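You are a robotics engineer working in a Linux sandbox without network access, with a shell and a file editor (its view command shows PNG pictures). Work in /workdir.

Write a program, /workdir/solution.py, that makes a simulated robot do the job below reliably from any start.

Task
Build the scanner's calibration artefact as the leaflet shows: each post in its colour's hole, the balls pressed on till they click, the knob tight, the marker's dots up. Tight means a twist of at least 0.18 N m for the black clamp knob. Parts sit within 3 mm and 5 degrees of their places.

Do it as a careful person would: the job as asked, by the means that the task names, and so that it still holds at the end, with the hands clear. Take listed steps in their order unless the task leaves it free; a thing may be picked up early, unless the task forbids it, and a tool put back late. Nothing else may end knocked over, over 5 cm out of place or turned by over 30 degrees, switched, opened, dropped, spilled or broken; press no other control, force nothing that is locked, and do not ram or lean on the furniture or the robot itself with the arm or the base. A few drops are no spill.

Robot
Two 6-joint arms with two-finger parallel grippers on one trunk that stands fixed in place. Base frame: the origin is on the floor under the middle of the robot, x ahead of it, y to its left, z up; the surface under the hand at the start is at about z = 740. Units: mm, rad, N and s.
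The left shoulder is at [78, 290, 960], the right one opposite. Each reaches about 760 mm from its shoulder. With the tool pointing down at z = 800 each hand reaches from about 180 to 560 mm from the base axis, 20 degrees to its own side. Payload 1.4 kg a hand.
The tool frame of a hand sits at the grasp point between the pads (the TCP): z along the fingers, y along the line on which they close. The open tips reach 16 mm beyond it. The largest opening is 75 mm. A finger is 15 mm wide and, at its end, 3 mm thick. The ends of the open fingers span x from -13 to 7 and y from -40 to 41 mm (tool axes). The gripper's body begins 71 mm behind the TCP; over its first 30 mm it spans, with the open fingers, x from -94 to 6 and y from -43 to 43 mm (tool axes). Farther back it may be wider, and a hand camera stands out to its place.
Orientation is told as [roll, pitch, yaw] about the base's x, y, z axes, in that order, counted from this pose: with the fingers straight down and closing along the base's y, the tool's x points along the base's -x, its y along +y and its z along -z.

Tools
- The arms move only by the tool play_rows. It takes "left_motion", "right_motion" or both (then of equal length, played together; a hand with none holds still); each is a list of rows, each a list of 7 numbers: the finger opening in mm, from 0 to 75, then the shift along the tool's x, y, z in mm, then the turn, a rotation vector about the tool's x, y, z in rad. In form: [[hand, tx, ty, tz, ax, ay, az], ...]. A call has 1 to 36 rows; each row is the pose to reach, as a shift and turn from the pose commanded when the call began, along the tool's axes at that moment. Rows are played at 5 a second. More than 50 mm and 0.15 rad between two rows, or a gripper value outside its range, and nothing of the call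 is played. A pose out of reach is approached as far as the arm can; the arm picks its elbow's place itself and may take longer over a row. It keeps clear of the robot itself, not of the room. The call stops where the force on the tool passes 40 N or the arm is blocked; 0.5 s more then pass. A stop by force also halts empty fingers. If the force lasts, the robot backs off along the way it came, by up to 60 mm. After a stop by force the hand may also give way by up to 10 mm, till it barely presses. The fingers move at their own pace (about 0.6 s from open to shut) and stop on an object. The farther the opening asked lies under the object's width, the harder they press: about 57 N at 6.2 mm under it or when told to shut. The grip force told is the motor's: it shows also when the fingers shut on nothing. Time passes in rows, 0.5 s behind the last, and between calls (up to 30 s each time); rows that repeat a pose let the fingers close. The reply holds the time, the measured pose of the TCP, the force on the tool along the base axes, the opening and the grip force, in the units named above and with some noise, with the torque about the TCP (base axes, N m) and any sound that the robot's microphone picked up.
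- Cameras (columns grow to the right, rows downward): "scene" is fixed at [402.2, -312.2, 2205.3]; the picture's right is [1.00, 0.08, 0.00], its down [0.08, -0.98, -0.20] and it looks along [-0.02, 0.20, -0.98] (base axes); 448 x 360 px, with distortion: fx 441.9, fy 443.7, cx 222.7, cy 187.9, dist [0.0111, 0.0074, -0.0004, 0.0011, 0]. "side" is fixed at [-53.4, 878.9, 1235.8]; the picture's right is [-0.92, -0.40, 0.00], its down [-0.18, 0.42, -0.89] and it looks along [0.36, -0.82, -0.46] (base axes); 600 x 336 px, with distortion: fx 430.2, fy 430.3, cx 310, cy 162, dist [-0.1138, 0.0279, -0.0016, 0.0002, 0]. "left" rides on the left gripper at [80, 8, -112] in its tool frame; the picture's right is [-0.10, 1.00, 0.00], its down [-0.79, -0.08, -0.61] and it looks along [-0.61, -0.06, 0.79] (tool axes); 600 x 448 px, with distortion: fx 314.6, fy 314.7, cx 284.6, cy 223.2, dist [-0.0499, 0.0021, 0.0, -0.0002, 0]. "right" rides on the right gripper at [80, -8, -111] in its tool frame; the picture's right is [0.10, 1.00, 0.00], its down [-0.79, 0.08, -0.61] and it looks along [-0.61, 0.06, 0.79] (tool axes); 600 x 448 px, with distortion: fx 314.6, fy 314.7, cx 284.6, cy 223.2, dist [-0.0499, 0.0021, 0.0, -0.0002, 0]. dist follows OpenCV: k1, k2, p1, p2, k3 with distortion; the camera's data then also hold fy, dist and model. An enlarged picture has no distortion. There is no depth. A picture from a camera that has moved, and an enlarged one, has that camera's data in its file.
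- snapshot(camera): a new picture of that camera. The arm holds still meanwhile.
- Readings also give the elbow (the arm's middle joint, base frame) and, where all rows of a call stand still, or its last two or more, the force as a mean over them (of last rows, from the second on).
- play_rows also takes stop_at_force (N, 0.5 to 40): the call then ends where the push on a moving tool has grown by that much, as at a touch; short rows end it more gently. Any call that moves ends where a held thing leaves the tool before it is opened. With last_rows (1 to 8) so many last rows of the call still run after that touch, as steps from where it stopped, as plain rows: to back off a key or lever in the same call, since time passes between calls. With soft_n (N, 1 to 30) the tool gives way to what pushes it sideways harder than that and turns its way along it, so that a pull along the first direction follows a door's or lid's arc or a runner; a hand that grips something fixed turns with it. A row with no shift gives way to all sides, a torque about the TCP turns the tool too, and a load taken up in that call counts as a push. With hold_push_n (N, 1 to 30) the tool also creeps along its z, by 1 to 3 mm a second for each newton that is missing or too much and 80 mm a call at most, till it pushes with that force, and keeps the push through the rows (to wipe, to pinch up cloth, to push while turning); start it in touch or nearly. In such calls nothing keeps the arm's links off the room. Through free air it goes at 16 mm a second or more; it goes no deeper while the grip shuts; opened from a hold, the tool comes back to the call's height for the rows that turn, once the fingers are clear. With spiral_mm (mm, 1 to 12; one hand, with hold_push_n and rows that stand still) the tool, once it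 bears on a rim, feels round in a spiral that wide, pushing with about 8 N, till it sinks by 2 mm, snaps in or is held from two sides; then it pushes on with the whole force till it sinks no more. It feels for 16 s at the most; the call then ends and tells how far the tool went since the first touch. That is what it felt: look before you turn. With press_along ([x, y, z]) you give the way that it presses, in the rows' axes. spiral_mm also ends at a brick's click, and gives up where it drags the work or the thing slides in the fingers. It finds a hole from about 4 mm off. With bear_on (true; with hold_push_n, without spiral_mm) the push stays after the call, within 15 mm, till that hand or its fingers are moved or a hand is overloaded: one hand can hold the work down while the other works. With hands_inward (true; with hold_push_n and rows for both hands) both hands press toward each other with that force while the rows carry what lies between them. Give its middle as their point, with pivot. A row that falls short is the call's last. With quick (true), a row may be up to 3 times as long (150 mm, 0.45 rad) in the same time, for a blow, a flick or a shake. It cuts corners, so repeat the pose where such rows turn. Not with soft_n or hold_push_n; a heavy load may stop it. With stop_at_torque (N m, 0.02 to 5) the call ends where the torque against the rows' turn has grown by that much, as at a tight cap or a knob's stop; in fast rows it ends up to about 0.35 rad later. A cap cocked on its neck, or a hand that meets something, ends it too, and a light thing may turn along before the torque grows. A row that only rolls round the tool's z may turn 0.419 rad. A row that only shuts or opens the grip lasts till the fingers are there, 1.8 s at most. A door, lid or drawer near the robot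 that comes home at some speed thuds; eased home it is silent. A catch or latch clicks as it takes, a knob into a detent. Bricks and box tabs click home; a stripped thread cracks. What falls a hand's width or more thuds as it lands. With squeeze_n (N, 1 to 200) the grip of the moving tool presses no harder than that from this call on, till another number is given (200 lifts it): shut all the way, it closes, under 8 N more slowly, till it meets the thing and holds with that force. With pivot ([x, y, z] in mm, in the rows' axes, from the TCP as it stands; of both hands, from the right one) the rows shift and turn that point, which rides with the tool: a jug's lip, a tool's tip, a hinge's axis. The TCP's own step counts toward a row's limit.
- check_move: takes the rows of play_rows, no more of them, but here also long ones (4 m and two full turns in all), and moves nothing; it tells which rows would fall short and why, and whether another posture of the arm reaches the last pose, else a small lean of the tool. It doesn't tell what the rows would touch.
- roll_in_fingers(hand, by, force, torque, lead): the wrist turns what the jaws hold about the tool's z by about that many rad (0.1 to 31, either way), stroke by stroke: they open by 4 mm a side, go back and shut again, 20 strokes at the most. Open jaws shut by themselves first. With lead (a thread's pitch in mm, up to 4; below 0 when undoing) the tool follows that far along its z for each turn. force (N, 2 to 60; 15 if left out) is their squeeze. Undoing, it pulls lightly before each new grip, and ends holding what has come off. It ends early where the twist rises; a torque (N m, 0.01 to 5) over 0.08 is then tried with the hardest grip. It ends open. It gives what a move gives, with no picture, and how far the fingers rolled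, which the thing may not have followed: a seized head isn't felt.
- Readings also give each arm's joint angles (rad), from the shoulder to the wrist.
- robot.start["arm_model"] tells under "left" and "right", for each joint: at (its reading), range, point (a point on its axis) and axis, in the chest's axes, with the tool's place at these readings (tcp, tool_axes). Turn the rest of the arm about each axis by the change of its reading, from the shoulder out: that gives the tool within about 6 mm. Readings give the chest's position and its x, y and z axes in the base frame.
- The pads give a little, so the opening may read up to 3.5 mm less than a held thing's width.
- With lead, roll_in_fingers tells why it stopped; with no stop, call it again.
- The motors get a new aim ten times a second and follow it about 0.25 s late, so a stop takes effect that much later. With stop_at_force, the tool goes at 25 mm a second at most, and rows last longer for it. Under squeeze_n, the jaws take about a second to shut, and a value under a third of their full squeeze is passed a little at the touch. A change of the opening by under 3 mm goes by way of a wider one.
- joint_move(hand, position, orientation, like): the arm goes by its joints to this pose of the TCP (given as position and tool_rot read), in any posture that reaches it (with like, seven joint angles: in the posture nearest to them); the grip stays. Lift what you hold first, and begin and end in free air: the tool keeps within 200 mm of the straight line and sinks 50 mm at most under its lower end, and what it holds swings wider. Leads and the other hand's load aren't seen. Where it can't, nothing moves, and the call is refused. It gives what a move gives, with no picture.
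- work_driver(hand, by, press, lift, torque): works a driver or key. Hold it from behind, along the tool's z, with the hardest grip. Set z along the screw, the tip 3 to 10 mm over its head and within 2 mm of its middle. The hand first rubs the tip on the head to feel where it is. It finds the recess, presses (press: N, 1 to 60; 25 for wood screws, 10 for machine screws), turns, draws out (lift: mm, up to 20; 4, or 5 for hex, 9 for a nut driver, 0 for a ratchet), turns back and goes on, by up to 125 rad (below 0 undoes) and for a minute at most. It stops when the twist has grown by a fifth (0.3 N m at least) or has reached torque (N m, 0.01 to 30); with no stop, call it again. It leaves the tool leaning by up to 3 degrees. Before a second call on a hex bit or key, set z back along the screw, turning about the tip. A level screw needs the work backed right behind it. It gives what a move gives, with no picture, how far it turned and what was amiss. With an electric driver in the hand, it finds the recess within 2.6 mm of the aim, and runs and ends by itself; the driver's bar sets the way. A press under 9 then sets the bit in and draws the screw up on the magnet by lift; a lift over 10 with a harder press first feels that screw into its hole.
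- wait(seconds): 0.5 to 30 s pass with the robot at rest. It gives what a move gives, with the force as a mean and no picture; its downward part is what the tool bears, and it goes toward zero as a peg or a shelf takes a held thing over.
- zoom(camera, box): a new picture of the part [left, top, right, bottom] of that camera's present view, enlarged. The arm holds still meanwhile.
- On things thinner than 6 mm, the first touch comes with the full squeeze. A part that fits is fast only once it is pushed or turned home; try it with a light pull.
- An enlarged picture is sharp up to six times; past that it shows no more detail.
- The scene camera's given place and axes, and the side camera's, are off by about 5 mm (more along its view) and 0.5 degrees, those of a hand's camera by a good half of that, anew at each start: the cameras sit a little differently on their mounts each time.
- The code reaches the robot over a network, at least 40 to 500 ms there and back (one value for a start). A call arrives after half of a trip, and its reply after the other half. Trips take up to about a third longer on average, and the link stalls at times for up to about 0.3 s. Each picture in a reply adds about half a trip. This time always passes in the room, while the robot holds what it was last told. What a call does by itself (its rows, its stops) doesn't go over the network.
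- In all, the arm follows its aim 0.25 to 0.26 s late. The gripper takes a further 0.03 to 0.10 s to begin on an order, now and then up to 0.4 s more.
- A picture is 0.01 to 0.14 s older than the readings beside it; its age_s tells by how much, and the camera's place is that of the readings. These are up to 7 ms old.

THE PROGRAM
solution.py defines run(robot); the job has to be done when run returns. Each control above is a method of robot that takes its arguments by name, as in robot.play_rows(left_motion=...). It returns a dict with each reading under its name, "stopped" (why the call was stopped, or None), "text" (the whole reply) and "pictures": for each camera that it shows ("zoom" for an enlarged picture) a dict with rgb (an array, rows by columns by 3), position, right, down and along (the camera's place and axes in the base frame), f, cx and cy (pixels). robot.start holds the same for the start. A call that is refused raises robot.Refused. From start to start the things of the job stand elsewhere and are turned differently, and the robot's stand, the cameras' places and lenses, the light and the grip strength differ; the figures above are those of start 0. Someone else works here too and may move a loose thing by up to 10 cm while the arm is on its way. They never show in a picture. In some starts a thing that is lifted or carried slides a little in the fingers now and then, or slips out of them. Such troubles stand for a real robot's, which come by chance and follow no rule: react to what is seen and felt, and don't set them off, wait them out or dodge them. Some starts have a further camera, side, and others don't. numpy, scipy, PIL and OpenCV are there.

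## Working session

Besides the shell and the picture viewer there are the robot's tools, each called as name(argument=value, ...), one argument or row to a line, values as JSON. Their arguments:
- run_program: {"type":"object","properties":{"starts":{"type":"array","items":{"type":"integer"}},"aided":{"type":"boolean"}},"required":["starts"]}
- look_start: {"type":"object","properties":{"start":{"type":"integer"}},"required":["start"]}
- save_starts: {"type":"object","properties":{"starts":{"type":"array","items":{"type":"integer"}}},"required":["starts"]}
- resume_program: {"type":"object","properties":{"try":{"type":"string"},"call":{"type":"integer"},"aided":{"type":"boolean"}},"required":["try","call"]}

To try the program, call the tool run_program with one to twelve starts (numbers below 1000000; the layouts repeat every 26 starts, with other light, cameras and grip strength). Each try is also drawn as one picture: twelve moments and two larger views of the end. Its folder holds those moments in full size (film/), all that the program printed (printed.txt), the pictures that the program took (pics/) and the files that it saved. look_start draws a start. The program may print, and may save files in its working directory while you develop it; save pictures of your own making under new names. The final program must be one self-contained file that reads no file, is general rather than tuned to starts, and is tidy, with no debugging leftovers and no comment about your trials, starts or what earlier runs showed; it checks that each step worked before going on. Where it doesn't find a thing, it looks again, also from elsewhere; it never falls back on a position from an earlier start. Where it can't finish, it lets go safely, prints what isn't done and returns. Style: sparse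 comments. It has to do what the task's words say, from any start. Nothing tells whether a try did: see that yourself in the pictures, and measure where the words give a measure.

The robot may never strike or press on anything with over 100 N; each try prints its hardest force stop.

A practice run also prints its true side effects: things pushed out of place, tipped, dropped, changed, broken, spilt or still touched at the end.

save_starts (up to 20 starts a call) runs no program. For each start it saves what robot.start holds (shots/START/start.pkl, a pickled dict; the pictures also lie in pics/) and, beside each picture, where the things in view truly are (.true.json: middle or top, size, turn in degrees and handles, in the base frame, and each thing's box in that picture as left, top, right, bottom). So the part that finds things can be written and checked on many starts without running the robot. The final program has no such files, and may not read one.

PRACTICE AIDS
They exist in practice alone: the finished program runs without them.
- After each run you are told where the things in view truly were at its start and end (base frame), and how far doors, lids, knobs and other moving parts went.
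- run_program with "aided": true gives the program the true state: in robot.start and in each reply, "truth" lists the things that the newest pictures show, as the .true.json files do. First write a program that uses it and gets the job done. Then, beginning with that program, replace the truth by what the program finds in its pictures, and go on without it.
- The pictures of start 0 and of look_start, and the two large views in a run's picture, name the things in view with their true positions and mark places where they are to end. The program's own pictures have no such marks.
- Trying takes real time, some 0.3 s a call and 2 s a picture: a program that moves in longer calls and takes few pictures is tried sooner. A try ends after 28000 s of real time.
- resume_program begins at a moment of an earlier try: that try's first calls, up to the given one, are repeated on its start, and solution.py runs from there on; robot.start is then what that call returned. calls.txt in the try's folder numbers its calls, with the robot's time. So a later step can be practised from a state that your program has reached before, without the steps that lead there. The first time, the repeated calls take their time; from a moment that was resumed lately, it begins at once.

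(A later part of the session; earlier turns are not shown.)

```bash
cd /workdir && cat src/h_world.py src/i_find.py src/x_dev.py
```

```text
class Thing:
    def __init__(self, kind, T):
        self.kind, self.shape, self.T = kind, SHAPES[kind], T

    @property
    def middle(self):
        return apply(self.T, self.shape.middle)


class Eyes:
    """The hands' cameras, and the calibration of the arms from their sightings of the base."""

    def __init__(self, robot, arms):
        self.robot, self.arms, self.sightings = robot, arms, []
        self.lens, self.cast = {}, {}
        for hand, arm in arms.items():
            data = robot.start["pictures"][hand]
            self.lens[hand], self.cast[hand] = View(data), colour_cast(data["rgb"])
            fit = Fit([Picture(data, self.cast[hand])], finger_shape(arm.width), inv(arm.mount),
                      [2.0] * 3 + [0.004] * 3, search=5)
            arm.mount = inv(fit.T)

    def picture(self, arm, at=None, span=None):
        """A picture from the hand; with at and span (mm), an enlarged one of that spot."""
        lens = self.lens[arm.hand]
        if at is None:
            data = self.robot.snapshot(camera=arm.hand)["pictures"][arm.hand]
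        else:
            P = apply(inv(arm.T @ arm.mount), at)
            half = lens.size / 2 * np.clip(span * lens.f[0] / P[2] / lens.size[1], 0.2, 1.0)
            middle = np.clip(lens.pixel(P), half, lens.size - half)
            box_ = [int(v) for v in (*(middle - half), *(middle + half))]
            data = self.robot.zoom(camera=arm.hand, box=box_)["pictures"]["zoom"]
        picture = Picture(data, self.cast[arm.hand])
        picture.T = arm.T @ arm.mount
        return picture

    def calibrate(self, base):
        x = np.r_[self.arms["left"].offset, self.arms["right"].offset, base.T[:2, 3], heading(base.T)]
        prior = np.r_[np.full(12, 0.05), 1e3, 1e3, 10.0] ** -2
        noise = np.array([0.7] * 3 + [0.003] * 3)
        for _ in range(4):
            A, b = np.diag(prior), -prior * np.r_[x[:12], 0, 0, 0]
            B = pose([*x[12:14], TABLE_Z + PLATE], rz(x[14]))
            for hand, q, X in self.sightings:
                k = 6 * HANDS.index(hand)
                T, S = fk(hand, q + x[k:k + 6]), B @ inv(X)
                J = np.zeros((6, 15))
                J[:, k:k + 6] = jacobian(hand, q + x[k:k + 6])
                J[:2, 12:14] = -np.eye(2)
                J[:, 14] = -np.r_[np.cross(UP, S[:3, 3] - B[:3, 3]), UP]
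                e = np.r_[S[:3, 3] - T[:3, 3], turn_of(S @ inv(T))] / noise
                J /= noise[:, None]
                w = 1 / (1 + (e @ e / 60 if _ > 1 else 0))
                A, b = A + w * J.T @ J, b + w * J.T @ e
            x += np.linalg.solve(A, b)
        self.arms["left"].offset, self.arms["right"].offset = x[:6], x[6:12]
        base.T = pose([*x[12:14], TABLE_Z + PLATE], rz(x[14]))


def wide_fit(picture, shape, guess, others, search, rolls, sizes):
    """The best of several fits, started turned about the line of sight and nearer or farther."""
    middle, starts = apply(guess, shape.middle), []
    for roll, size in itertools.product(rolls, sizes):
        T = shifted(pose(R=turn(roll * unit(middle))) @ guess, (size - 1) * middle)
        trace = Trace(picture, shape, T, others)
        if len(trace.P) > 8:
            score, grid = trace.shifts(search * trace.scale)
            mid = trace.uv.mean(0)
            starts.append((score.max(), pose(R=swing(picture.ray(mid), picture.ray(mid + grid[score.argmax()]))) @ T))
    return [T for _, T in sorted(starts, key=lambda s: -s[0])[:3]]


# Finding the kit in a picture from above.

def stitch(whole, tiles):
    """One large picture without distortion, from a camera's picture and its enlargements."""
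    f = float(np.median([tile.f[0] for tile in tiles]))
    corners = np.vstack([tile.ray([[0, 0], tile.size - 1])[:, :2] * f for tile in tiles])
    low, high = corners.min(0).round(), corners.max(0).round()
    uv = np.dstack(np.meshgrid(np.arange(low[0], high[0]), np.arange(low[1], high[1])))
    rays = np.dstack([uv / f, np.ones(uv.shape[:2])])
    coarse = sample(whole.rgb, whole.pixel(rays)).astype(np.float32)
    total, weights = 1e-3 * coarse, np.full(uv.shape[:2], 1e-3)
    for tile in tiles:
        at = tile.pixel(rays)
        weight = np.clip(np.minimum(at, tile.size - 1 - at).min(-1), 0, 8)
        part = cv2.remap(tile.rgb, *np.float32(at).transpose(2, 0, 1), cv2.INTER_CUBIC, borderMode=cv2.BORDER_REPLICATE)
        plain = (weight > 0) & (part.max(-1) < 245) & (coarse.max(-1) < 245)
        gain = np.median(coarse[plain].mean(-1) / (part[plain].mean(-1) + 1e-3)) if plain.any() else 1.0
        total, weights = total + part * (gain * weight)[..., None], weights + weight
    rgb = np.float32(total / weights[..., None])
    return dict(rgb=rgb * 160 / np.median(rgb[weights > 1]), f=f, cx=-low[0], cy=-low[1], position=whole.T[:3, 3],
                right=whole.T[:3, 0], down=whole.T[:3, 1], along=whole.T[:3, 2])


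class Chart:
    """A picture redrawn as a map of the plane at height z; columns are x, rows are y."""

    def __init__(self, picture, z, step):
        self.z, self.step = z, step
        self.xy = np.dstack(np.meshgrid(np.arange(120, 800, step), np.arange(-720, 720, step)))
        P = apply(inv(picture.T), np.dstack([self.xy, np.full(self.xy.shape[:2], z)]))
        uv = picture.pixel(P)
        self.seen = np.float32(picture.inside(uv) & (P[..., 2] > 0))
        rgb = sample(cv2.GaussianBlur(picture.smooth, (0, 0), 0.3 * step), uv)
        self.flat = Picture(dict(rgb=rgb, f=1, cx=0, cy=0, position=UP, right=(1, 0, 0), down=(0, 1, 0), along=UP), picture.cast)
        self.grain = cv2.GaussianBlur(self.flat.grain() * self.seen[..., None], (0, 0), 0.7)

    def match(self, shape, T):
        """How well the shape, posed as T above the origin, fits at each point of the map."""
        n = int(np.abs(apply(T, shape.skin)[:, :2]).max() / self.step) + 4
        eye = apply(inv(T), [0, 0, 1e4])
        P, _, across, _ = shape.edges(eye, self.step)
        P, across = apply(T, P), unit((across @ T[:3, :3].T)[:, :2])
        low = P[:, 2] < self.z + 25
        kernel = np.zeros((2 * n + 1, 2 * n + 1, 2), np.float32)
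        double = np.c_[across[:, 0] ** 2 - across[:, 1] ** 2, 2 * across[:, 0] * across[:, 1]]
        np.add.at(kernel, tuple((P[low, 1::-1] / self.step + n).round().astype(int).T), double[low] / low.sum())
        heat = sum(cv2.filter2D(self.grain[..., k], -1, kernel[..., k]) for k in (0, 1))
        cells = np.dstack([*np.meshgrid(*[np.arange(-n, n + 1) * self.step] * 2), np.full(kernel.shape[:2], self.z)])
        t, solid = shape.first_hit(eye, apply(inv(T), cells.reshape(-1, 3)))
        names = np.where(np.isfinite(t), np.array([s.colour or "" for s in shape.solids])[solid], "")
        colours = set(names) - {""}
        for name in colours:
            mask = np.float32(names == name).reshape(kernel.shape[:2])
            rim = cv2.dilate(mask, np.ones((7, 7))) - cv2.dilate(mask, np.ones((3, 3)))
            kernel = mask / mask.sum() - 0.5 * rim / max(rim.sum(), 1)
            heat += cv2.filter2D(self.flat.colour(name) * self.seen, -1, kernel) / len(colours)
        return heat


def likeness(picture, shape, T, others=()):
    """How well the picture shows the shape's colours at pose T (camera axes), colour by colour."""
    uv = picture.pixel(apply(T, shape.skin))
    uv = np.dstack(np.meshgrid(*np.linspace(uv.min(0), uv.max(0), 40).T)).reshape(-1, 2)
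    uv = uv[picture.inside(uv)]
    if not len(uv):
        return 0.0
    rays, back = picture.ray(uv), inv(T)
    t, solid = shape.first_hit(back[:3, 3], apply(back, rays))
    for other, S in others:
        t[other.first_hit(inv(S)[:3, 3], apply(inv(S), rays))[0] < t] = np.inf
    names = np.where(np.isfinite(t), np.array([s.colour or "" for s in shape.solids])[solid], "")
    shares = [sample(picture.colour(name), uv[None, names == name]).mean()
              for name in set(names) - {""} if (names == name).sum() > 12]
    return float(np.mean(shares)) if shares else 0.0


def ground(things, P):
    """Height of whatever lies under the points."""
    z = np.full(len(P), TABLE_Z)
    for thing in things:
        back = inv(thing.T)
        t = thing.shape.first_hit(apply(back, [*P[:, :2].mean(0), 1e5]), apply(back, P * [1, 1, 0]))[0]
        z = np.maximum(z, 1e5 * (1 - t))
    return z


def resting(kind, R, xy, supports):
    """The pose of a part, turned by R, with its middle over xy and lying on the supports."""
    shape = SHAPES[kind]
    P = (shape.skin - shape.middle) @ R.T
    foot = np.array([*xy, 0.0])
    if is_round(kind):
        z = ground(supports, foot + circle(np.zeros(3), UP, 5, 5, 8)[0])
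        foot[2] = np.median(z)
    else:
        sole = P[P[:, 2] < P[:, 2].min() + 1]
        sole = np.vstack([sole * k for k in (1, 0.85, 0.7, 0.5, 0.3)])
        A = np.c_[sole[:, :2], np.ones(len(sole))]
        a, b, foot[2] = optimize.linprog([0, 0, 1], -A, -ground(supports, sole + foot), bounds=(None, None)).x
        R = swing(UP, [-a, -b, 1]) @ R
    return pose(foot - P[:, 2].min() * UP - R @ shape.middle, R)


def doubt(T, shift, lift, tilt, spin):
    """Covariance of a pose that is sure to these amounts along and about the room's axes."""
    R = np.kron(np.eye(2), T[:3, :3])
    return R.T @ np.diag(np.square([shift, shift, lift, tilt, tilt, spin])) @ R


def peaks(heat, count, apart):
    heat, found = heat.copy(), []
    for _ in range(count):
        row, column = np.unravel_index(heat.argmax(), heat.shape)
        found.append((row, column))
        cv2.circle(heat, (int(column), int(row)), int(apart), -9.0, -1)
    return found


def find(picture, kind, count, known, rests=None):
    """The likeliest things of a kind in a picture, with their scores; known things hide or carry them."""
    shape, camera = SHAPES[kind], inv(picture.T)
    loose = family(kind) in RESTS
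    step, pitch = (1.5, 10) if loose else (3.0, 2)
    others = [(t.shape, camera @ t.T) for t in known]
    supports = [t for t in known if family(t.kind) in ("tray", "base")]
    found = []
    for R in rests or [np.eye(3)]:
        if loose:
            T = resting(kind, R, (0, 0), [])
            z = 4 + (apply(T, shape.middle)[2] if is_round(kind) else apply(T, shape.skin)[:, 2].max())
        else:
            T = pose([0, 0, TABLE_Z + PLATE * (kind == "base")])
            z = apply(T, shape.middle)[2]
        span = {"base": (0, 360), "tray": (-30, 30), "leaflet": (-30, 30)}.get(family(kind), (0, 180))
        yaws = np.radians(np.arange(*span, pitch + (kind == "base")))
        if is_round(kind) and abs(R[2, 2]) > 0.99:
            yaws = yaws[:1]
        chart = Chart(picture, z, step)
        heat, best = np.full(chart.seen.shape, -9.0, np.float32), np.zeros(chart.seen.shape)
        for yaw in yaws:
            here = chart.match(shape, pose(R=rz(yaw)) @ T)
            best[here > heat], heat = yaw, np.maximum(heat, here)
        if loose:
            P = np.dstack([chart.xy, np.full(heat.shape, z)]).reshape(-1, 3)
            for t in known:
                if t.kind == "leaflet":
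                    back = inv(t.T)
                    heat[np.isfinite(t.shape.first_hit(apply(back, picture.T[:3, 3]), apply(back, P))[0]).reshape(heat.shape)] = -9
        for cell in peaks(heat, count + (6 if loose else 1), 20 / step):
            flips = (0, np.pi) if loose and len(yaws) > 1 and abs(R[2, 2]) < 0.99 else (0,)
            for flip in flips:
                turned = rz(best[cell] + flip) @ R
                S = resting(kind, turned, chart.xy[cell], supports) if loose else pose([*chart.xy[cell], T[2, 3]], turned)
                for search in (15 if family(kind) == "post" else 4, 0):
                    fit = Fit([picture], shape, camera @ S, doubt(S, 8, 0.5, 0.01, 0.15), others, search)
                    S = picture.T @ fit.T
                    if loose:
                        S = resting(kind, rz(turn_of(S[:3, :3] @ turned.T)[2]) @ turned, apply(S, shape.middle)[:2], supports)
                found.append((fit.support * likeness(picture, shape, fit.T, others), Thing(kind, S)))
    kept = []
    for score, thing in sorted(found, key=lambda f: -f[0]):
        if all(norm(thing.middle - t.middle) > 16 for _, t in kept):
            kept.append((score, thing))
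    return kept

import pickle, time, sys
np.set_printoptions(precision=2, suppress=True, linewidth=200)
LOG = []
def keep(tag, **k):
    LOG.append(dict(tag=tag, **k))
def dump():
    pickle.dump(LOG, open('log.pkl', 'wb'))
def extra(r):
    return ' | '.join(l for l in r['text'].split('\n') if not l.startswith(('left_', 'right_', 'chest', 'time_s', 'left joints', 'right joints')))
def say(tag, a, ref=None):
    r = a.reply; h = a.hand; p = a.T[:3, 3] - (0 if ref is None else ref[:3, 3])
    print(f"{tag} t={r['time_s']} p={p.round(1)} F={a.force.round(0)} M={r[h+'_torque']} w={a.width} g={r[h+'_grasp_force']} {extra(r)}")
class Counted:
    def __init__(self, robot): self._r = robot; self.n = 0; self.start = robot.start; self.Refused = robot.Refused
    def __getattr__(self, k):
        f = getattr(self._r, k)
        def g(**kw):
            self.n += 1
            return f(**kw)
        return g
NAMES = {'artefact base': 'base', 'long post': 'blue post', 'medium post': 'yellow post', 'short post': 'red post', 'large step block': 'grey block',
         'medium step block': 'orange block', 'small step block': 'green block', 'dot marker block': 'marker', 'reference ball': 'ball', 'black clamp knob': 'knob'}
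def true_things(truth):
    out = []
    for t in truth:
        if t['name'] in NAMES:
            k = NAMES[t['name']]; z = 760 if k == 'base' else t['foot_top_z'][0]
            out.append(Thing(k, pose([*t['centre'][:2], z], rz(np.radians(t['yaw'])))))
    return out
def raw(p):
    return dict(rgb=p.rgb, f=p.f[0], fy=p.f[1], cx=p.c[0], cy=p.c[1], dist=p.dist, position=p.T[:3, 3], right=p.T[:3, 0], down=p.T[:3, 1], along=p.T[:3, 2], cast=p.cast)
```

```bash
cd /workdir && cat src/e6.py src/e7.py src/e8.py src/e9.py src/e10.py dv.py t7.py t10.py t11.py tab.py; nproc; free -g; ls runs
```

```text
PARK = np.array([-1.2, -0.25, 2.0, np.pi - 1.75, np.pi / 2, 0])
class Lab:
    def __init__(self, robot):
        self.robot = robot
        self.arms = {h: Arm(robot, h) for h in HANDS}
        self.eyes = Eyes(robot, self.arms)
        self.things = true_things(robot.start['truth'])
        self.base = self.get('base')
    def get(self, kind, near=(300, 0, 750)):
        return min((t for t in self.things if t.kind == kind), key=lambda t: norm(t.T[:3, 3] - near))
    def go(self, a, T, still=3):
        assert a.margin(T) > 0, (T, a.margin(T))
        q = a.solve(T); return a.play([q] * (1 + still))
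    def hide(self, a, held=None):
        o = [(hand_shape(round(a.width)), inv(a.mount))]
        return o + ([] if held is None else [(held[0], inv(a.mount) @ held[1])])
    def see_base(self, a, wide=False, held=None, p=None):
        p = p or self.eyes.picture(a); guess = inv(p.T) @ self.base.T; o = self.hide(a, held)
        if wide:
            fits = [Fit([p], self.base.shape, T, [15] * 3 + [0.08] * 3, o) for T in wide_fit(p, self.base.shape, guess, o, 45, np.radians([-8, -4, 0, 4, 8]), (0.94, 1, 1.06))]
            fits = [Fit([p], self.base.shape, f.T, [15] * 3 + [0.08] * 3, o) for f in fits]
            f = max(fits, key=lambda f: f.support)
        else:
            f = Fit([p], self.base.shape, guess, [3] * 3 + [0.015] * 3, o, search=6)
        keep('base', pic=raw(p), X=f.T, support=f.support, hand=a.hand, mount=a.mount, width=a.width)
        if f.support > 0.5:
            self.eyes.sightings.append((a.hand, a.joints, a.mount @ f.T)); self.eyes.calibrate(self.base)
        else: print('weak base', f.support)
        return a.mount @ f.T
    def calibrate(self):
        c = self.base.T[:3, 3].copy()
        self.arms['left'].play([PARK])
        for h in ('right', 'left'):
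            a = self.arms[h]; d = c[:2] - [60, 300 * SIDE[h]]; yaw = np.arctan2(d[1], d[0])
            for k, (dy, lean, side) in enumerate(((0, 0.1, 0), (1.0, 0.35, 0), (-1.0, 0.35, 0))):
                T = pose(c, tool_axes(yaw + dy, lean, side)) @ pose([45, 0, -150])
                self.go(a, T); self.see_base(a, wide=k < 2)
            print(h, np.degrees(a.offset), self.base.T[:3, 3], [round(l['support'], 2) for l in LOG[-3:]])
            a.play([PARK])
    def see(self, a, t, sigma, search=8, tag='part'):
        p = self.eyes.picture(a, t.middle, 2 * t.shape.reach + 4 * search + 10)
        f = Fit([p], t.shape, inv(p.T) @ t.T, sigma, self.hide(a), search=search)
        keep(tag, pic=raw(p), X=f.T, kind=t.kind, support=f.support, guess=inv(p.T) @ t.T, hand=a.hand, mount=a.mount, width=a.width)
        d = gap(t.T, p.T @ f.T); t.T = p.T @ f.T
        print(' see', tag, t.kind, round(f.support, 2), d[:3], np.degrees(d[3:]))
        return f
    def pick(self, a, t, G, opening):
        T = t.T @ G
        self.go(a, shifted(T, [0, 0, 150]), 0); a.grip = 75.0
        self.go(a, shifted(T, [0, 0, 70]) @ pose([10, 0, 0]))
        self.see(a, t, [5, 5, 2, .02, .02, .05])
        T = t.T @ G; a.grip = opening
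        a.play(a.shake(a.solve(shifted(T, [0, 0, 30])))); say('shaken', a, shifted(T, [0, 0, 30]))
        a.glide(T); say('at grasp', a, T)
        self.see(a, t, [2, 2, 2, .01, .01, .02], 3)
        a.squeeze(0.0); say('shut', a, t.T @ G)
        H = inv(a.T) @ t.T
        a.glide(shifted(a.T, [0, 0, 30])); self.go(a, shifted(T, [0, 0, 130])); say('lifted', a)
        t.T = a.T @ H
        self.see(a, t, [2, 2, 2, .05, .05, .05], 4, 'held')
        return inv(a.T) @ t.T
    def hover(self, a, t, H, goal, up):
        self.go(a, shifted(goal @ inv(H), [0, 0, 130]), 0)
        a.play([a.solve(shifted(goal @ inv(H), [0, 0, up + 8]))] + a.shake(a.solve(shifted(goal @ inv(H), [0, 0, up]))))
        t.T = a.T @ H
        self.see(a, t, [1, 1, 1, .02, .02, .02], 2, 'held'); H = inv(a.T) @ t.T
        B = a.T @ inv(a.T) @ a.T; X = self.see_base(a, held=(t.shape, H))
        return H, a.T @ X
    def save(self, name, **more):
        pickle.dump(dict(arms={h: {k: v for k, v in a.__dict__.items() if k != 'robot'} for h, a in self.arms.items()}, things=[(t.kind, t.T) for t in self.things],
                         eyes=dict(sightings=self.eyes.sightings, cast=self.eyes.cast, lens={h: v.__dict__ for h, v in self.eyes.lens.items()}), more=more), open(name + '.pkl', 'wb'))
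        print('saved', name, 'call', self.robot.n)
    @classmethod
    def load(cls, robot, f):
        d = pickle.load(open(f, 'rb')); s = cls.__new__(cls); s.robot = robot; s.arms = {}
        for h, v in d['arms'].items():
            a = s.arms[h] = Arm.__new__(Arm); a.__dict__.update(v); a.robot = robot
        e = s.eyes = Eyes.__new__(Eyes); e.robot, e.arms, e.sightings, e.cast, e.lens = robot, s.arms, d['eyes']['sightings'], d['eyes']['cast'], {}
        for h, v in d['eyes']['lens'].items():
            e.lens[h] = View.__new__(View); e.lens[h].__dict__.update(v)
        s.things = [Thing(k, T) for k, T in d['things']]; s.base = s.get('base'); s.more = d['more']
        return s
def radial(a, p):
    return np.arctan2(p[1] - 300 * SIDE[a.hand], p[0] - 60)

def run(robot):
    robot = Counted(robot)
    try:
        lab = Lab(robot); lab.calibrate(); lab.save('cal')
        a = lab.arms['left']; t = lab.get('yellow post', (450, 200, 750))
        t.T = pose(t.T[:3, 3], rz(radial(a, t.T[:3, 3])))
        G = pose([0, 0, 45], tool_axes(0, 0.3)) @ pose([3, 0, -3])
        H = lab.pick(a, t, G, 45.0)
        p = apply(lab.base.T, [*HOLES[2][1], -SPIGOT]); goal = pose(p, rz(radial(a, p)))
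        H, B = lab.hover(a, t, H, goal, SPIGOT + 12)
        p = apply(B, [*HOLES[2][1], -SPIGOT]); goal = pose(p, rz(radial(a, p)))
        lab.save('hover', H=H, goal=goal)
        for up in (16, 10, 0, -8):
            a.glide(shifted(goal, [0, 0, up]) @ inv(H), 3.0); say(f'down {up}', a, goal @ inv(H))
        t.T = a.T @ H; lab.see(a, t, [1, 1, 1, .02, .02, .02], 2, 'held')
        a.squeeze(40.0); say('open', a, goal @ inv(H))
        a.glide(shifted(a.T, [0, 0, 60])); t.T = goal; lab.see(a, t, [1, 1, 3, .02, .02, .02], 3, 'placed')
    finally:
        dump()

def run(robot):
    robot = Counted(robot)
    try:
        lab = Lab.load(robot, '/workdir/runs/009_start17/hover.pkl'); H, goal = lab.more['H'], lab.more['goal']
        a = lab.arms['left']; t = lab.get('yellow post', (450, 200, 750))
        def where(tag):
            X = lab.see_base(a, held=(t.shape, H)); P = inv(X) @ H
            print('  ', tag, 'vision', P[:3, 3] - [*HOLES[2][1], -SPIGOT], 'tilt', np.degrees(P[:2, 2]), 'model', (inv(lab.base.T) @ a.T @ H)[:3, 3] - [*HOLES[2][1], -SPIGOT])
            return P
        for off in ((0, 0), (3, 0), (0, -4), (-3, 3)):
            T = shifted(goal, [*off, 22]) @ inv(H)
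            a.play(a.shake(a.solve(T))); where('start')
            down = a.T[:3, :3].T @ -UP; aim = a.aim.copy()
            a.take(robot.play_rows(left_motion=[[0, 0, 0, 0, 0, 0, 0]] * 4, hold_push_n=15, spiral_mm=5, press_along=down.tolist())); say('spiral', a, goal @ inv(H))
            where('after')
            a.take(robot.play_rows(left_motion=[[0, 0, 0, 0, 0, 0, 0]] * 3)); say('still', a, goal @ inv(H))
            a.take(robot.play_rows(left_motion=[[0, *(-down * k), 0, 0, 0] for k in (10, 20, 30, 40, 50, 50)])); say('up 50', a, goal @ inv(H))
            a.sync(a.solve(shifted(goal, [0, 0, 45]) @ inv(H))); say('sync', a, shifted(goal, [0, 0, 45]) @ inv(H))
    finally:
        dump()

def run(robot):
    robot = Counted(robot)
    try:
        lab = Lab.load(robot, '/workdir/runs/009_start17/hover.pkl')
        a = lab.arms['right']; a.grip = 0.0
        K = np.array([80, 80, 80, 10, 10, 10.]) * 1000
        for p, yaw, lean in (([420, -260, 748], 0.1, 0.0), ([420, -260, 748], 0.1, 0.55), ([420, -260, 748], 1.5, 0.55), ([400, -260, 748], -1.3, 0.0)):
            T = pose(p, tool_axes(yaw, lean)) @ pose([-6 if lean else 0, 0, -16])
            lab.go(a, shifted(T, [0, 0, 120]), 0); lab.go(a, shifted(T, [0, 0, 20]), 1)
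            a.glide(shifted(T, [0, 0, -4]), 3.0); say('touch', a, T)
            q0 = a.q.copy(); tip = apply(a.T, [6 if lean else 0, 0, 16])
            for F in (6, 12, 20, 28, 20, 12):
                pts, ax, _ = arm_frames(a.hand, q0 + a.offset)
                tau = np.cross(ax, tip - pts) @ [0, 0, -F]
                a.play(a.shake(q0 + tau / K, (1.3, -1.2, 1.0, -0.8)) + [q0 + tau / K + DROOP] * 2)
                print(F, 'F', a.force.round(1), 'tau', tau / 1000, 'lag', np.degrees(a.aim - a.q), 'dq', np.degrees(a.q - q0), 'tip', (apply(a.T, [6 if lean else 0, 0, 16]) - tip).round(1), a.reply['stopped'] or '')
                keep('press', q=a.q, aim=a.aim, F=a.force, M=a.reply['right_torque'], offset=a.offset, lean=lean)
            a.play([q0]); lab.go(a, shifted(T, [0, 0, 120]), 0)
    finally:
        dump()

def run(robot):
    A = {h: Arm(robot, h) for h in HANDS}
    P = {h: a.pace([np.array([-1.55, -0.25, 2.0, np.pi - 1.75, np.pi / 2, 0])]) for h, a in A.items()}
    n = max(len(p) for p in P.values()) + 2
    r = robot.play_rows(**{h + '_motion': A[h].rows([P[h][min(i, len(P[h]) - 1)] for i in range(n)]) for h in HANDS})
    r = robot.snapshot(camera='scene'); p = r['pictures']['scene']; keep('whole', pic=p, truth=r.get('truth'))
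    v = View(p); C = inv(v.T)
    g = np.array([[x, y, 750] for x in np.arange(150, 750, 15) for y in np.arange(-660, 650, 15)])
    uv = v.pixel(apply(C, g)); uv = uv[v.inside(uv)]
    z = (v.T[2, 3] - 740) / v.f[0] / 1.0
    w, h = v.size / z
    nx, ny = [int(np.ceil((np.ptp(uv[:, k]) - 4) / (s - 4))) for k, s in ((0, w), (1, h))]
    for x in np.linspace(uv[:, 0].min(), uv[:, 0].max() - w, nx):
        for y in np.linspace(uv[:, 1].min(), uv[:, 1].max() - h, ny):
            if ((uv >= [x + 2, y + 2]) & (uv <= [x + w - 2, y + h - 2])).all(1).any():
                r = robot.zoom(camera='scene', box=[int(x), int(y), int(x + w) + 1, int(y + h) + 1])
                keep('tile', pic=r['pictures']['zoom'])
    dump()
import json,glob,pickle,sys,os
from PIL import Image
def load(f):
    d=json.load(open(f[:-4]+'.json')); d['rgb']=np.array(Image.open(f).convert('RGB')); return View(d)
def show(im,out='v/a.png',s=1):
    if s!=1: im=cv2.resize(im,None,fx=s,fy=s,interpolation=cv2.INTER_CUBIC)
    Image.fromarray(im).save(out)
def tile(ims,cols,out='v/a.png',s=1):
    h=max(i.shape[0] for i in ims);w=max(i.shape[1] for i in ims)
    W=np.zeros((h*((len(ims)+cols-1)//cols),w*min(cols,len(ims)),3),np.uint8)
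    for j,i in enumerate(ims): W[(j//cols)*h:(j//cols)*h+i.shape[0],(j%cols)*w:(j%cols)*w+i.shape[1]]=i if i.ndim==3 else i[...,None]
    show(W,out,s)
np.set_printoptions(precision=2,suppress=True,linewidth=200)
def pic(f,cast=None):
    d=json.load(open(f[:-4]+'.json')); d['rgb']=np.array(Image.open(f).convert('RGB'))
    return Picture(d,colour_cast(d['rgb']) if cast is None else cast)
def draw(p,items,s=2,crop=None):
    im=cv2.resize(p.rgb,None,fx=s,fy=s,interpolation=cv2.INTER_CUBIC); allp=[]
    for shape,T,others,col in items:
        t=Trace(p,shape,T,others); allp.append(t.uv)
        for u in t.uv: cv2.circle(im,tuple(np.round(((u+.5)*s-.5)*16).astype(int)),14,col,-1,cv2.LINE_AA,4)
    if crop:
        c=np.vstack(allp).mean(0)*s; x,y=np.clip(c-crop/2,0,np.maximum(np.array(im.shape[1::-1])-crop,0)).astype(int); im=im[y:y+crop,x:x+crop]
    return im
def rpy(T): return np.degrees(Rotation.from_matrix(T[:3,:3]).as_euler('xyz'))
from scipy.spatial import cKDTree
def refine(make,par,data,sigma,rounds=3,loose=2.0):
    """data: list of [picture,T,others,guess]; refines the shape parameters in par (dict)."""
    names=list(par)
    for it in range(rounds):
        sh=make(**par); shk=[make(**{**par,k:par[k]+0.01}) for k in names]
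        A=np.eye(len(names))/loose**2;b=np.zeros(len(names));sup=[]
        for d in data:
            p,T,oth=d[:3]
            f=Fit([p],sh,T if len(d)<4 else d[3],sigma,oth,search=0 if len(d)<4 else 4); d[1]=f.T; sup.append(f.support)
            t=Trace(p,sh,f.T,oth)
            if len(t.P)<10: continue
            off,st=t.peaks(max(3,1.5*t.scale)); w=st*np.exp(-.5*(off/max(1.5,0.8*t.scale))**2); i=w.argmax(1); e=np.arange(len(i)); r=off[e,i]; w=w[e,i]**2
            Jp=np.array([((p.pixel(apply(f.moved(x),t.P))-t.uv)*t.normal).sum(1)/x.sum() for x in np.diag([.01]*3+[1e-4]*3)]).T
            Js=[]
            for s in shk:
                k=Trace(p,s,f.T,oth); dist,j=cKDTree(k.P).query(t.P); Js.append(np.where(dist<0.05,((k.uv[j]-t.uv)*t.normal).sum(1)/0.01,0))
            J=np.c_[np.array(Js).T,Jp]; Hh=J.T@(J*w[:,None]); g=J.T@(w*r); n=len(names); Hh[n:,n:]+=f.prior
            if len(d)>3: g[n:]-=f.prior@gap(f.guess@f.middle,f.T@f.middle)
            K=Hh[:n,n:]@np.linalg.inv(Hh[n:,n:]); A+=Hh[:n,:n]-K@Hh[n:,:n]; b+=g[:n]-K@g[n:]
        dx=np.linalg.solve(A,b); par={k:float(par[k]+x) for k,x in zip(names,dx)}
        print(round(np.mean(sup),3),{k:round(v,2) for k,v in par.items()})
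    print('sd',np.sqrt(np.diag(np.linalg.inv(A))))
    return par
COL=[(220,0,0),(0,140,0),(0,0,255),(200,120,0),(160,0,160),(0,160,160),(90,90,90)]
def plot(series,w=420,h=260,title='',dots=True):
    im=np.full((h,w,3),255,np.uint8); S=[np.c_[np.arange(len(s)),s] if np.ndim(s)==1 else np.asarray(s) for s in series]
    a=np.vstack(S); lo,hi=a.min(0),a.max(0); hi=np.maximum(hi,lo+1e-6)
    f=lambda p:np.c_[40+(p[:,0]-lo[0])/(hi[0]-lo[0])*(w-50),h-20-(p[:,1]-lo[1])/(hi[1]-lo[1])*(h-40)].round().astype(np.int32)
    for y in np.linspace(lo[1],hi[1],5):
        v=f(np.array([[lo[0],y]]))[0,1]; cv2.line(im,(40,v),(w,v),(220,220,220)); cv2.putText(im,'%.3g'%y,(0,v+4),0,.35,(0,0,0))
    for x in np.linspace(lo[0],hi[0],5):
        u=f(np.array([[x,lo[1]]]))[0,0]; cv2.line(im,(u,20),(u,h-20),(220,220,220)); cv2.putText(im,'%.3g'%x,(u-14,h-5),0,.35,(0,0,0))
    for s,c in zip(S,COL*5):
        P=f(s); cv2.polylines(im,[P],False,c,1,cv2.LINE_AA)
        if dots:
            for p in P: cv2.circle(im,tuple(p),1,c,-1)
    cv2.putText(im,title,(45,13),0,.45,(0,0,0)); return im
def lp(l):
    return Picture(l['pic'],l['pic']['cast'])
def logs(run,*tags): return [l for l in pickle.load(open(f'runs/{run}/log.pkl','rb')) if not tags or l['tag'] in tags]
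def hid(l): return [(hand_shape(round(l['width'])),inv(l['mount']))]
def sv(n):
    d=pickle.load(open(f'sv/{n}.pkl','rb')); p=Picture(d,d['cast']); p.truth=d['truth']; return p
SV=[0,1,2,3,4,5,7,8,9,10,12,13,14,15,18,19]
def u8(a): return np.clip(a,0,255).astype(np.uint8)
def ortho(v,x0,x1,y0,y1,z,s=1):
    ys,xs=np.mgrid[x1:x0:-1/s,y1:y0:-1/s]; P=np.dstack([ys,xs,np.full(xs.shape,z)]); uv=v.pixel(apply(inv(v.T),P))
    return u8(sample(v.rgb,uv)*v.inside(uv)[...,None])
def overlay(p,things,s=1):
    im=u8(cv2.resize(p.rgb,None,fx=s,fy=s,interpolation=cv2.INTER_CUBIC))
    for t in things:
        tr=Trace(p,t.shape,inv(p.T)@t.T,(),2.5)
        for u in tr.uv: cv2.circle(im,tuple(np.round(((u+.5)*s-.5)*16).astype(int)),8,(255,0,255),-1,cv2.LINE_AA,4)
    return im
def found(n): return [Thing(k,T) for k,T in pickle.load(open(f'sv/found{n}.pkl','rb'))]
exec(open('L.py').read())
ims=[]
for run in sorted(glob.glob('runs/012_*')+glob.glob('runs/005_*'),key=lambda r:int(r.split('start')[1])):
    n=int(run.split('start')[1]); L=pickle.load(open(run+'/log.pkl','rb'))
    whole=View(L[0]['pic']); d=stitch(whole,[View(l['pic']) for l in L[1:]]); d['cast']=colour_cast(whole.rgb)
    T={}
    for f in glob.glob(f'shots/{n}/pics/*.true.json'):
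        for t in json.load(open(f))['things']: T[(t['name'],*t['centre'])]=t
    d['truth']=list(T.values()); pickle.dump(d,open(f'sv/{n}.pkl','wb'))
    v=View(d); ys,xs=np.mgrid[130:790:2,-680:660:2]; P=np.dstack([ys[::-1],-xs,np.full(xs.shape,748.)]); uv=v.pixel(apply(inv(v.T),P))
    im=(sample(v.rgb,uv).clip(0,255)*v.inside(uv)[...,None]).astype(np.uint8); cv2.putText(im,f'{n} {len(T)}',(5,20),0,.7,(255,0,255),2); ims.append(im)
    print(n,d['rgb'].shape,d['cast'],len(L)-1,end=' | ')
tile(ims,3)
exec(open('L.py').read())
import time
from collections import Counter
NAMES = {'artefact base': 'base', 'long post': 'blue post', 'medium post': 'yellow post', 'short post': 'red post', 'large step block': 'grey block',
         'medium step block': 'orange block', 'small step block': 'green block', 'dot marker block': 'marker', 'reference ball': 'ball', 'black clamp knob': 'knob'}
def one(n):
    p=sv(n); known=[]; t0=time.time(); out=[]
    for kind,c in [('leaflet',1),('beige tray',1),('blue tray',1),('base',1)]+list(Counter(PARTS).items()):
        f=find(p,kind,c,known,RESTS['post'] if kind=='red post' else None)
        known+=[t for s,t in f[:c]]
        out.append(kind[:3]+' '+'/'.join('%.0f'%(100*s) for s,t in f[:c])+'(%.0f)'%(100*f[c][0] if len(f)>c else 0))
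    pickle.dump([(t.kind,t.T) for t in known],open(f'sv/found{n}.pkl','wb'))
    err=[]
    for t in p.truth:
        c=min((k for k in known if k.kind==NAMES[t['name']]),key=lambda k:norm(k.middle[:2]-t['centre'][:2])); err.append([*t['centre'][:2],*(c.middle[:2]-t['centre'][:2]),np.degrees(angle(c.T[:3,2],UP))-t['tilt']])
    err=np.array(err); b=err[0]; A=np.c_[np.r_[np.tile([1,0],(16,1)),np.tile([0,1],(16,1))],np.r_[-err[:,1],err[:,0]]]; y=np.r_[err[:,2],err[:,3]]; x=np.linalg.lstsq(A,y,rcond=None)[0]; r=np.hypot(*(y-A@x).reshape(2,-1))
    return f"{n} {time.time()-t0:.0f}s "+' '.join(out)+f"\n    shift {b[2:4]} yaw {np.degrees(x[2]):.1f} res max {r.max():.1f} ({p.truth[r.argmax()]['name']}) mean {r.mean():.1f} tilt errs {[(t['name'],round(e)) for t,e in zip(p.truth,err[:,4]) if abs(e)>3]}"
if __name__=='__main__':
    from multiprocessing import Pool
    cv2.setNumThreads(1)
    with Pool(2) as P:
        for s in P.imap(one,[int(a) for a in sys.argv[1:]] or SV): print(s,flush=True)
exec(open('L.py').read())
p=sv(0); tile([overlay(p,found(0)),u8(255*np.dstack([p.colour('pale'),p.colour('dark'),p.colour('blue')]))],2,s=1.2)
import json,glob,pickle
for i in range(20):
    th={}
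    for f in glob.glob(f'shots/{i}/pics/*.true.json'):
        for t in json.load(open(f))['things']:
            th[(t['name'],tuple(t['centre']))]=t
    s=pickle.load(open(f'shots/{i}/start.pkl','rb'))
    print(i,len(th),'L',s['left_position'],s['left_tool_rot'],'R',s['right_position'],s['right_tool_rot'],'side' in s['pictures'], [round(x) for x in s['pictures']['scene']['position']],s['pictures']['scene']['f'])
    o=[]
    for k in sorted(th):
        t=th[k]; n={'artefact base':'BASE','long post':'PL','medium post':'PM','short post':'PS','large step block':'BL','medium step block':'BM','small step block':'BS','dot marker block':'MK','reference ball':'o','black clamp knob':'KN'}[t['name']]
        o.append('%s(%d,%d,%d'%(n,*t['centre'])+(',y%d'%t['yaw'] if n[0] in 'BM' else '')+(' TILT%d'%t['tilt'] if t['tilt'] else '')+')')
    print('   ',' '.join(o))
2
               total        used        free      shared  buff/cache   available
Mem:               3           0           3           0           0           3
Swap:              0           0           0
002_start9
003_start9
004_start9
005_start1
005_start10
005_start14
005_start2
006_start14
007_start3
007_start5
008_start3
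008_start5
009_start17
009_start2
010_start17
011_start17
012_start0
012_start12
012_start13
012_start15
012_start18
012_start19
012_start3
012_start4
012_start5
012_start7
012_start8
012_start9
```

```bash
cd /workdir && python3 tab.py; cat shots/0/pics/*scene*.true.json | head -c 3000
```

```text
0 16 L [302.6, 146.4, 961.2] [0.007, -0.012, -0.012] R [300.9, -139.6, 993.8] [0.014, 0.005, 0.014] True [402, -312, 2205] 441.9
    BASE(386,62,775,y-94) KN(212,139,752) MK(316,-246,759,y48) BL(233,290,754,y-177) PL(440,364,796) PM(432,439,785) PM(449,290,785) BM(200,42,746,y-179) o(197,-41,758) o(243,-312,766) o(417,-293,766) o(435,-109,758) o(481,-424,758) PS(223,191,766) PS(327,467,774) BS(526,-32,746,y35)
1 16 L [310.3, 116.7, 995.8] [-0.014, 0.0, -0.014] R [312.0, -120.3, 961.8] [-0.006, -0.009, 0.014] True [589, 134, 1812] 372.3
    BASE(349,-60,775,y-97) KN(402,103,752) MK(359,-414,759,y-93) BL(291,366,754,y88) PL(486,278,796) PM(486,203,785) PM(486,353,785) BM(548,224,753,y112 TILT12) o(238,-337,758) o(390,-315,766) o(530,-158,755 TILT67) o(582,-336,758) o(644,-349,758) PS(269,203,774) PS(395,324,774) BS(543,-9,746,y172)
2 16 L [256.4, 470.0, 994.2] [0.006, 0.014, 0.005] R [302.6, -138.8, 962.5] [0.01, 0.003, 0.012] True [10, -166, 2181] 450.8
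    BASE(464,17,775,y-1) KN(569,305,752) MK(295,-374,759,y-100) BL(314,250,754,y-164) PL(482,305,796) PM(482,230,785) PM(482,380,785) BM(237,377,750,y-84 TILT10) o(402,-332,766) o(463,-99,754 TILT66) o(573,-134,758) o(576,-275,758) o(597,-202,758) PS(453,242,774) PS(588,198,766) BS(287,-109,746,y-140)
3 16 L [328.2, 269.0, 1004.2] [-0.007, 0.0, -0.005] R [269.2, -50.8, 960.6] [-0.005, -0.011, 0.018] True [358, 134, 2262] 470.0
    BASE(425,-23,775,y-90) KN(415,460,752) MK(217,-104,751,y169) BL(525,273,751,y20 TILT6) PL(441,277,796) PM(438,352,785) PM(444,202,785) BM(215,74,746,y151) o(271,-18,758) o(317,-241,766) o(370,-166,755 TILT110) o(388,-250,766) o(562,-432,758) PS(186,206,766) PS(590,349,766) BS(289,-484,746,y149)
4 16 L [308.1, 129.0, 999.1] [0.0, -0.002, -0.012] R [313.6, -104.2, 962.8] [0.016, 0.007, 0.014] True [679, 236, 2188] 493.4
    BASE(480,-47,775,y-89) KN(541,216,760) MK(251,-139,751,y7) BL(265,363,754,y104 TILT12) PL(494,286,796) PM(492,361,785) PM(496,211,785) BM(285,-10,746,y85) o(383,-335,766) o(428,-419,766) o(437,-285,766) o(565,-266,758) o(569,-448,758) PS(229,191,766) PS(509,106,766) BS(248,-312,753,y179 TILT14)
5 16 L [298.6, 149.3, 1018.8] [-0.014, 0.006, -0.007] R [307.4, -124.4, 962.5] [0.017, 0.003, 0.014] True [476, -370, 2192] 487.6
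    BASE(426,20,775,y-81) KN(344,472,752) MK(335,-486,751,y22) BL(260,198,754,y152) PL(482,305,796) PM(482,230,785) PM(482,380,785) BM(250,-130,746,y-81) o(221,-266,758) o(242,89,758) o(328,-152,758) o(467,-299,766) o(565,-76,758) PS(585,174,766) PS(631,365,766) BS(501,-183,754,y-136 TILT15)
6 16 L [303.5, 136.3, 999.2] [-0.011, 0.0, -0.012] R [257.9, -466.3, 959.6] [0.003, 0.012, -0.014] True [607, 44, 1890] 396.6
    BASE(486,-35,775,y90) KN(584,175,752) MK(282,-103,751,y-75) BL(281,43,746,y19) PL(482,255,796) PM(482,180,785) PM(482,330,785) BM(379,461,746,y-56) o(283,-513,758) o(442,-518,758) o(535,-209,758) o(572,-459,758) o(588,-269,758) PS(374,84,766) PS(398,183,774) BS(284,-305,754,y29)
7 16 L [294.7, 265.5, 961.0] [0.01, -0.002, -0.009] R [296.9, -398.6, 959.0] [0.003, 0.021, -0.013] True [432, -206, 1844] 397.8
    BASE(319,81,775,y179) KN(376,299,760) MK(262,-371,751,y4) BL(220,455,753,y-127 TILT9) PL(452,420,796) PM(446,495,785) PM(458,346,785) BM(471,221,746,y-104) o(214,-34,758) o(327,-175,766) o(376,-297,766) o(529,-163,758) o(552,-65,758) PS(218,216,766) PS(270,220,766) BS(434,-73,752,y-94 TILT11)
8 16 L [319.5, 97.6, 963.1] [-0.005, -0.009, -0.012] R [306.4, -124.8, 993.6] [0.014, 0.007, 0.014] True [462, -69, 2305] 486.3
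    BASE(313,44,775,y-4) KN(542,47,752) MK(508,-216,756,y160 TILT10) BL(236,373,754,y-169) PL(456,320,796) PM(453,395,785) PM(460,245,785) BM(350,489,746,y171) o(206,-150,758) o(211,-263,766) o(258,-475,758) o(340,-307,766) o(536,-281,758) PS(220,165,766) PS(382,166,766) BS(302,-102,746,y4)
9 16 L [271.8, 456.1, 1010.2] [0.007, 0.005, 0.011] R [254.3, -470.1, 1016.6] [-0.012, 0.011, -0.012] True [141, -105, 1877] 347.0
    BASE(551,61,775,y-97) KN(299,36,752) MK(546,-431,751,y36) BL(350,238,754,y79) PL(552,339,796) PM(550,265,785) PM(555,414,785) BM(470,550,746,y-11) o(314,-466,754 TILT67) o(368,-220,766) o(494,-100,758) o(566,-226,766) o(661,-357,758) PS(444,229,774) PS(479,246,774) BS(372,-86,746,y-40)
10 16 L [315.9, 100.6, 964.7] [-0.001, 0.017, -0.012] R [242.9, -485.1, 959.7] [-0.002, 0.004, -0.012] True [642, -79, 1858] 412.0
    BASE(420,-121,775,y-17) KN(556,57,752) MK(379,-272,757,y15 TILT14) BL(239,255,751,y-79 TILT9) PL(482,205,796) PM(482,130,785) PM(482,280,785) BM(348,273,754,y-98) o(241,-471,758) o(262,-199,755 TILT90) o(299,-585,758) o(482,-367,766) o(657,-529,758) PS(322,51,766) PS(517,205,774) BS(598,-327,746,y-148)
11 16 L [304.8, 250.7, 1022.8] [-0.01, -0.004, -0.009] R [297.9, -401.7, 958.0] [-0.007, 0.021, -0.012] True [208, -212, 1873] 319.9
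    BASE(447,50,775,y-90) KN(221,317,752) MK(288,-374,759,y-172) BL(265,490,752,y118 TILT7) PL(485,361,796) PM(484,436,785) PM(487,286,785) BM(278,166,746,y23) o(390,-445,758) o(406,-316,766) o(517,-300,766) o(544,-379,758) o(635,-189,758) PS(365,209,766) PS(574,484,766) BS(363,-116,751,y-141 TILT9)
12 16 L [275.5, 442.8, 985.0] [0.007, 0.014, 0.016] R [368.5, -203.7, 962.9] [0.014, -0.002, 0.011] True [137, -433, 2150] 467.0
    BASE(456,-66,775,y65) KN(642,46,752) MK(359,-404,759,y39) BL(361,344,754,y116) PL(582,255,796) PM(582,180,785) PM(582,330,785) BM(356,171,754,y16 TILT11) o(516,-438,766) o(517,-503,758) o(566,-315,766) o(629,-409,766) o(683,-209,758) PS(361,252,774) PS(679,181,766) BS(386,-328,754,y-161)
13 16 L [291.5, 268.4, 1023.1] [0.0, -0.007, -0.005] R [303.3, -385.6, 958.2] [0.002, 0.025, -0.01] True [664, 177, 2192] 493.4
    BASE(461,26,775,y-76) KN(399,354,760) MK(269,-58,751,y-16) BL(556,444,751,y165 TILT10) PL(484,307,796) PM(482,382,785) PM(486,232,785) BM(324,399,754,y-19) o(294,-129,758) o(417,-148,758) o(447,-418,766) o(534,-392,766) o(604,-190,758) PS(426,410,774) PS(468,340,774) BS(338,-349,754,y-61)
14 16 L [300.2, 146.9, 961.2] [0.005, -0.005, -0.015] R [266.3, -453.2, 958.6] [0.0, 0.024, -0.012] True [254, 141, 1834] 365.8
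    BASE(507,-66,775,y-97) KN(524,357,752) MK(314,-177,751,y59) BL(340,337,753,y55 TILT7) PL(532,205,796) PM(532,130,785) PM(532,280,785) BM(347,12,746,y153) o(446,-487,766) o(451,-320,766) o(544,-469,766) o(595,-249,758) o(640,-53,758) PS(419,380,748 TILT90) PS(649,7,766) BS(553,-367,754,y77)
15 16 L [341.7, 268.8, 961.1] [0.005, -0.003, -0.005] R [297.4, -400.0, 957.2] [0.002, 0.019, -0.013] True [343, 204, 1830] 293.3
    BASE(455,133,775,y-92) KN(327,246,752) MK(328,-221,759,y52) BL(575,408,751,y-153 TILT6) PL(488,408,796) PM(487,333,785) PM(490,483,785) BM(263,145,746,y110) o(314,-138,766) o(389,-108,766) o(390,-309,766) o(572,-81,758) o(629,-219,758) PS(231,448,766) PS(371,431,774) BS(274,-60,750,y141 TILT8)
16 16 L [269.2, 577.7, 963.0] [0.019, -0.007, 0.014] R [291.4, -412.6, 981.0] [-0.007, 0.022, -0.012] True [220, 76, 1891] 335.0
    BASE(534,16,775,y-176) KN(622,191,752) MK(324,44,751,y-25) BL(420,365,754,y70) PL(532,355,796) PM(532,280,785) PM(532,430,785) BM(613,307,751,y-17 TILT7) o(312,-230,766) o(391,-215,766) o(443,-317,766) o(496,-163,766) o(643,-294,758) PS(281,435,766) PS(404,536,766) BS(367,-389,751,y-129 TILT10)
17 16 L [283.0, 432.4, 978.8] [0.009, 0.012, 0.014] R [340.8, -199.2, 962.0] [0.003, 0.0, 0.009] True [-33, -204, 2210] 493.4
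    BASE(418,71,775,y171) KN(221,-11,752) MK(437,-496,751,y-6) BL(224,74,746,y0) PL(432,305,796) PM(432,230,785) PM(432,380,785) BM(278,491,746,y-14) o(191,-142,758) o(285,-115,758) o(288,-434,758) o(374,-456,758) o(526,-246,758) PS(328,418,774) PS(565,365,766) BS(316,-207,754,y162)
18 16 L [314.5, 240.8, 1015.9] [0.003, -0.001, -0.011] R [269.5, -43.1, 989.2] [0.002, -0.007, 0.018] True [610, -50, 2201] 493.4
    BASE(337,50,775,y180) KN(518,304,760) MK(323,-191,758,y3 TILT20) BL(306,451,751,y31 TILT6) PL(478,304,796) PM(475,379,785) PM(481,229,785) BM(560,209,751,y176 TILT8) o(228,-305,758) o(268,-115,758) o(301,-290,766) o(463,-389,766) o(577,-53,758) PS(514,478,748 TILT90) PS(577,302,766) BS(344,-88,746,y-83)
19 16 L [337.2, 208.5, 961.7] [0.007, -0.004, -0.01] R [278.6, -437.0, 959.4] [-0.007, 0.014, -0.012] True [324, 194, 2256] 420.8
    BASE(531,-6,775,y93) KN(442,308,760) MK(566,-394,759,y-15) BL(351,468,751,y141 TILT6) PL(544,311,796) PM(542,236,785) PM(545,386,785) BM(271,307,746,y90) o(322,-142,758) o(342,-303,766) o(389,-118,758) o(433,-206,766) o(669,-237,758) PS(304,28,766) PS(592,325,774) BS(377,-491,746,y158)
{"time_s": 0.0, "things": [{"name": "artefact base", "centre": [386.0, 62.0, 775.0], "size": [240.0, 160.0, 70.0], "yaw": -94.0, "tilt": 0, "foot_top_z": [740.0, 810.0], "box": [203, 131, 258, 205]}, {"name": "long post", "centre": [440.0, 364.0, 796.0], "size": [16.0, 16.0, 96.0], "yaw": -84.0, "tilt": 0, "foot_top_z": [748.0, 844.0], "box": [249, 71, 255, 84]}, {"name": "medium post", "centre": [432.0, 439.0, 785.0], "size": [16.0, 16.0, 74.0], "yaw": -84.0, "tilt": 0, "foot_top_z": [748.0, 822.0], "box": [249, 53, 254, 65]}, {"name": "short post", "centre": [223.0, 191.0, 766.0], "size": [16.0, 16.0, 52.0], "yaw": -167.0, "tilt": 0, "foot_top_z":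 [740.0, 792.0], "box": [182, 120, 187, 128]}, {"name": "medium post", "centre": [449.0, 290.0, 785.0], "size": [16.0, 16.0, 74.0], "yaw": -84.0, "tilt": 0, "foot_top_z": [748.0, 822.0], "box": [250, 94, 255, 105]}, {"name": "short post", "centre": [327.0, 467.0, 774.0], "size": [16.0, 16.0, 52.0], "yaw": -66.0, "tilt": 0, "foot_top_z": [748.0, 800.0], "box": [219, 46, 224, 56]}, {"name": "large step block", "centre": [233.0, 290.0, 754.0], "size": [88.0, 54.0, 12.0], "yaw": -177.0, "tilt": 0, "foot_top_z": [748.0, 760.0], "box": [177, 90, 199, 107]}, {"name": "medium step block", "centre": [200.0, 42.0, 746.0], "size": [72.0, 44.0, 12.0], "yaw": -179.0, "tilt": 0, "foot_top_z": [740.0, 752.0], "box": [163, 160, 185, 175]}, {"name": "small step block", "centre": [526.0, -32.0, 746.0], "size": [56.0, 34.0, 12.0], "yaw": 35.0, "tilt": 0, "foot_top_z": [740.0, 752.0], "box": [259, 189, 278, 205]}, {"name": "dot marker block", "centre": [316.0, -246.0, 759.0], "size": [44.0, 44.0, 22.0], "yaw": 48.0, "tilt": 0, "foot_top_z": [748.0, 770.0], "box": [190, 246, 209, 266]}, {"name": "reference ball", "centre": [243.0, -312.0, 766.0], "size": [31.0, 32.0, 36.0], "yaw": -28.0, "tilt": 0, "foot_top_z": [748.0, 784.0], "box": [169, 270, 179, 280]}, {"name": "reference ball", "centre": [197.0, -41.0, 758.0], "size": [31.0, 32.0, 36.0], "yaw": 32.0, "tilt": 0, "foot_top_z": [740.0, 776.0], "box": [164, 186, 174, 195]}, {"name": "reference ball", "centre": [481.0, -424.0, 758.0], "size": [31.0, 32.0, 36.0], "yaw": -63.0, "tilt": 0, "foot_top_z": [740.0, 776.0], "box": [241, 312, 252, 323]}, {"name": "reference ball", "centre": [417.0, -293.0, 766.0], "size": [31.0, 32.0, 36.0], "yaw": -23.0, "tilt": 0, "foot_top_z": [748.0, 784.0], "box": [224, 268, 234, 278]}, {"name": "reference ball",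 "centre": [435.0, -109.0, 758.0], "size": [31.0, 32.0, 36.0], "yaw": -29.0, "tilt": 0, "foot_top_z": [740.0, 776.0], "box": [234, 212, 244, 221]}, {"name": "black clamp knob", "centre": [212.0, 139.0, 752.0], "size": [26.0, 26.0, 25.0], "yaw": -172.0, "tilt": 0, "foot_top_z": [740.0, 765.0], "box": [176, 135, 184, 144]}]}
```

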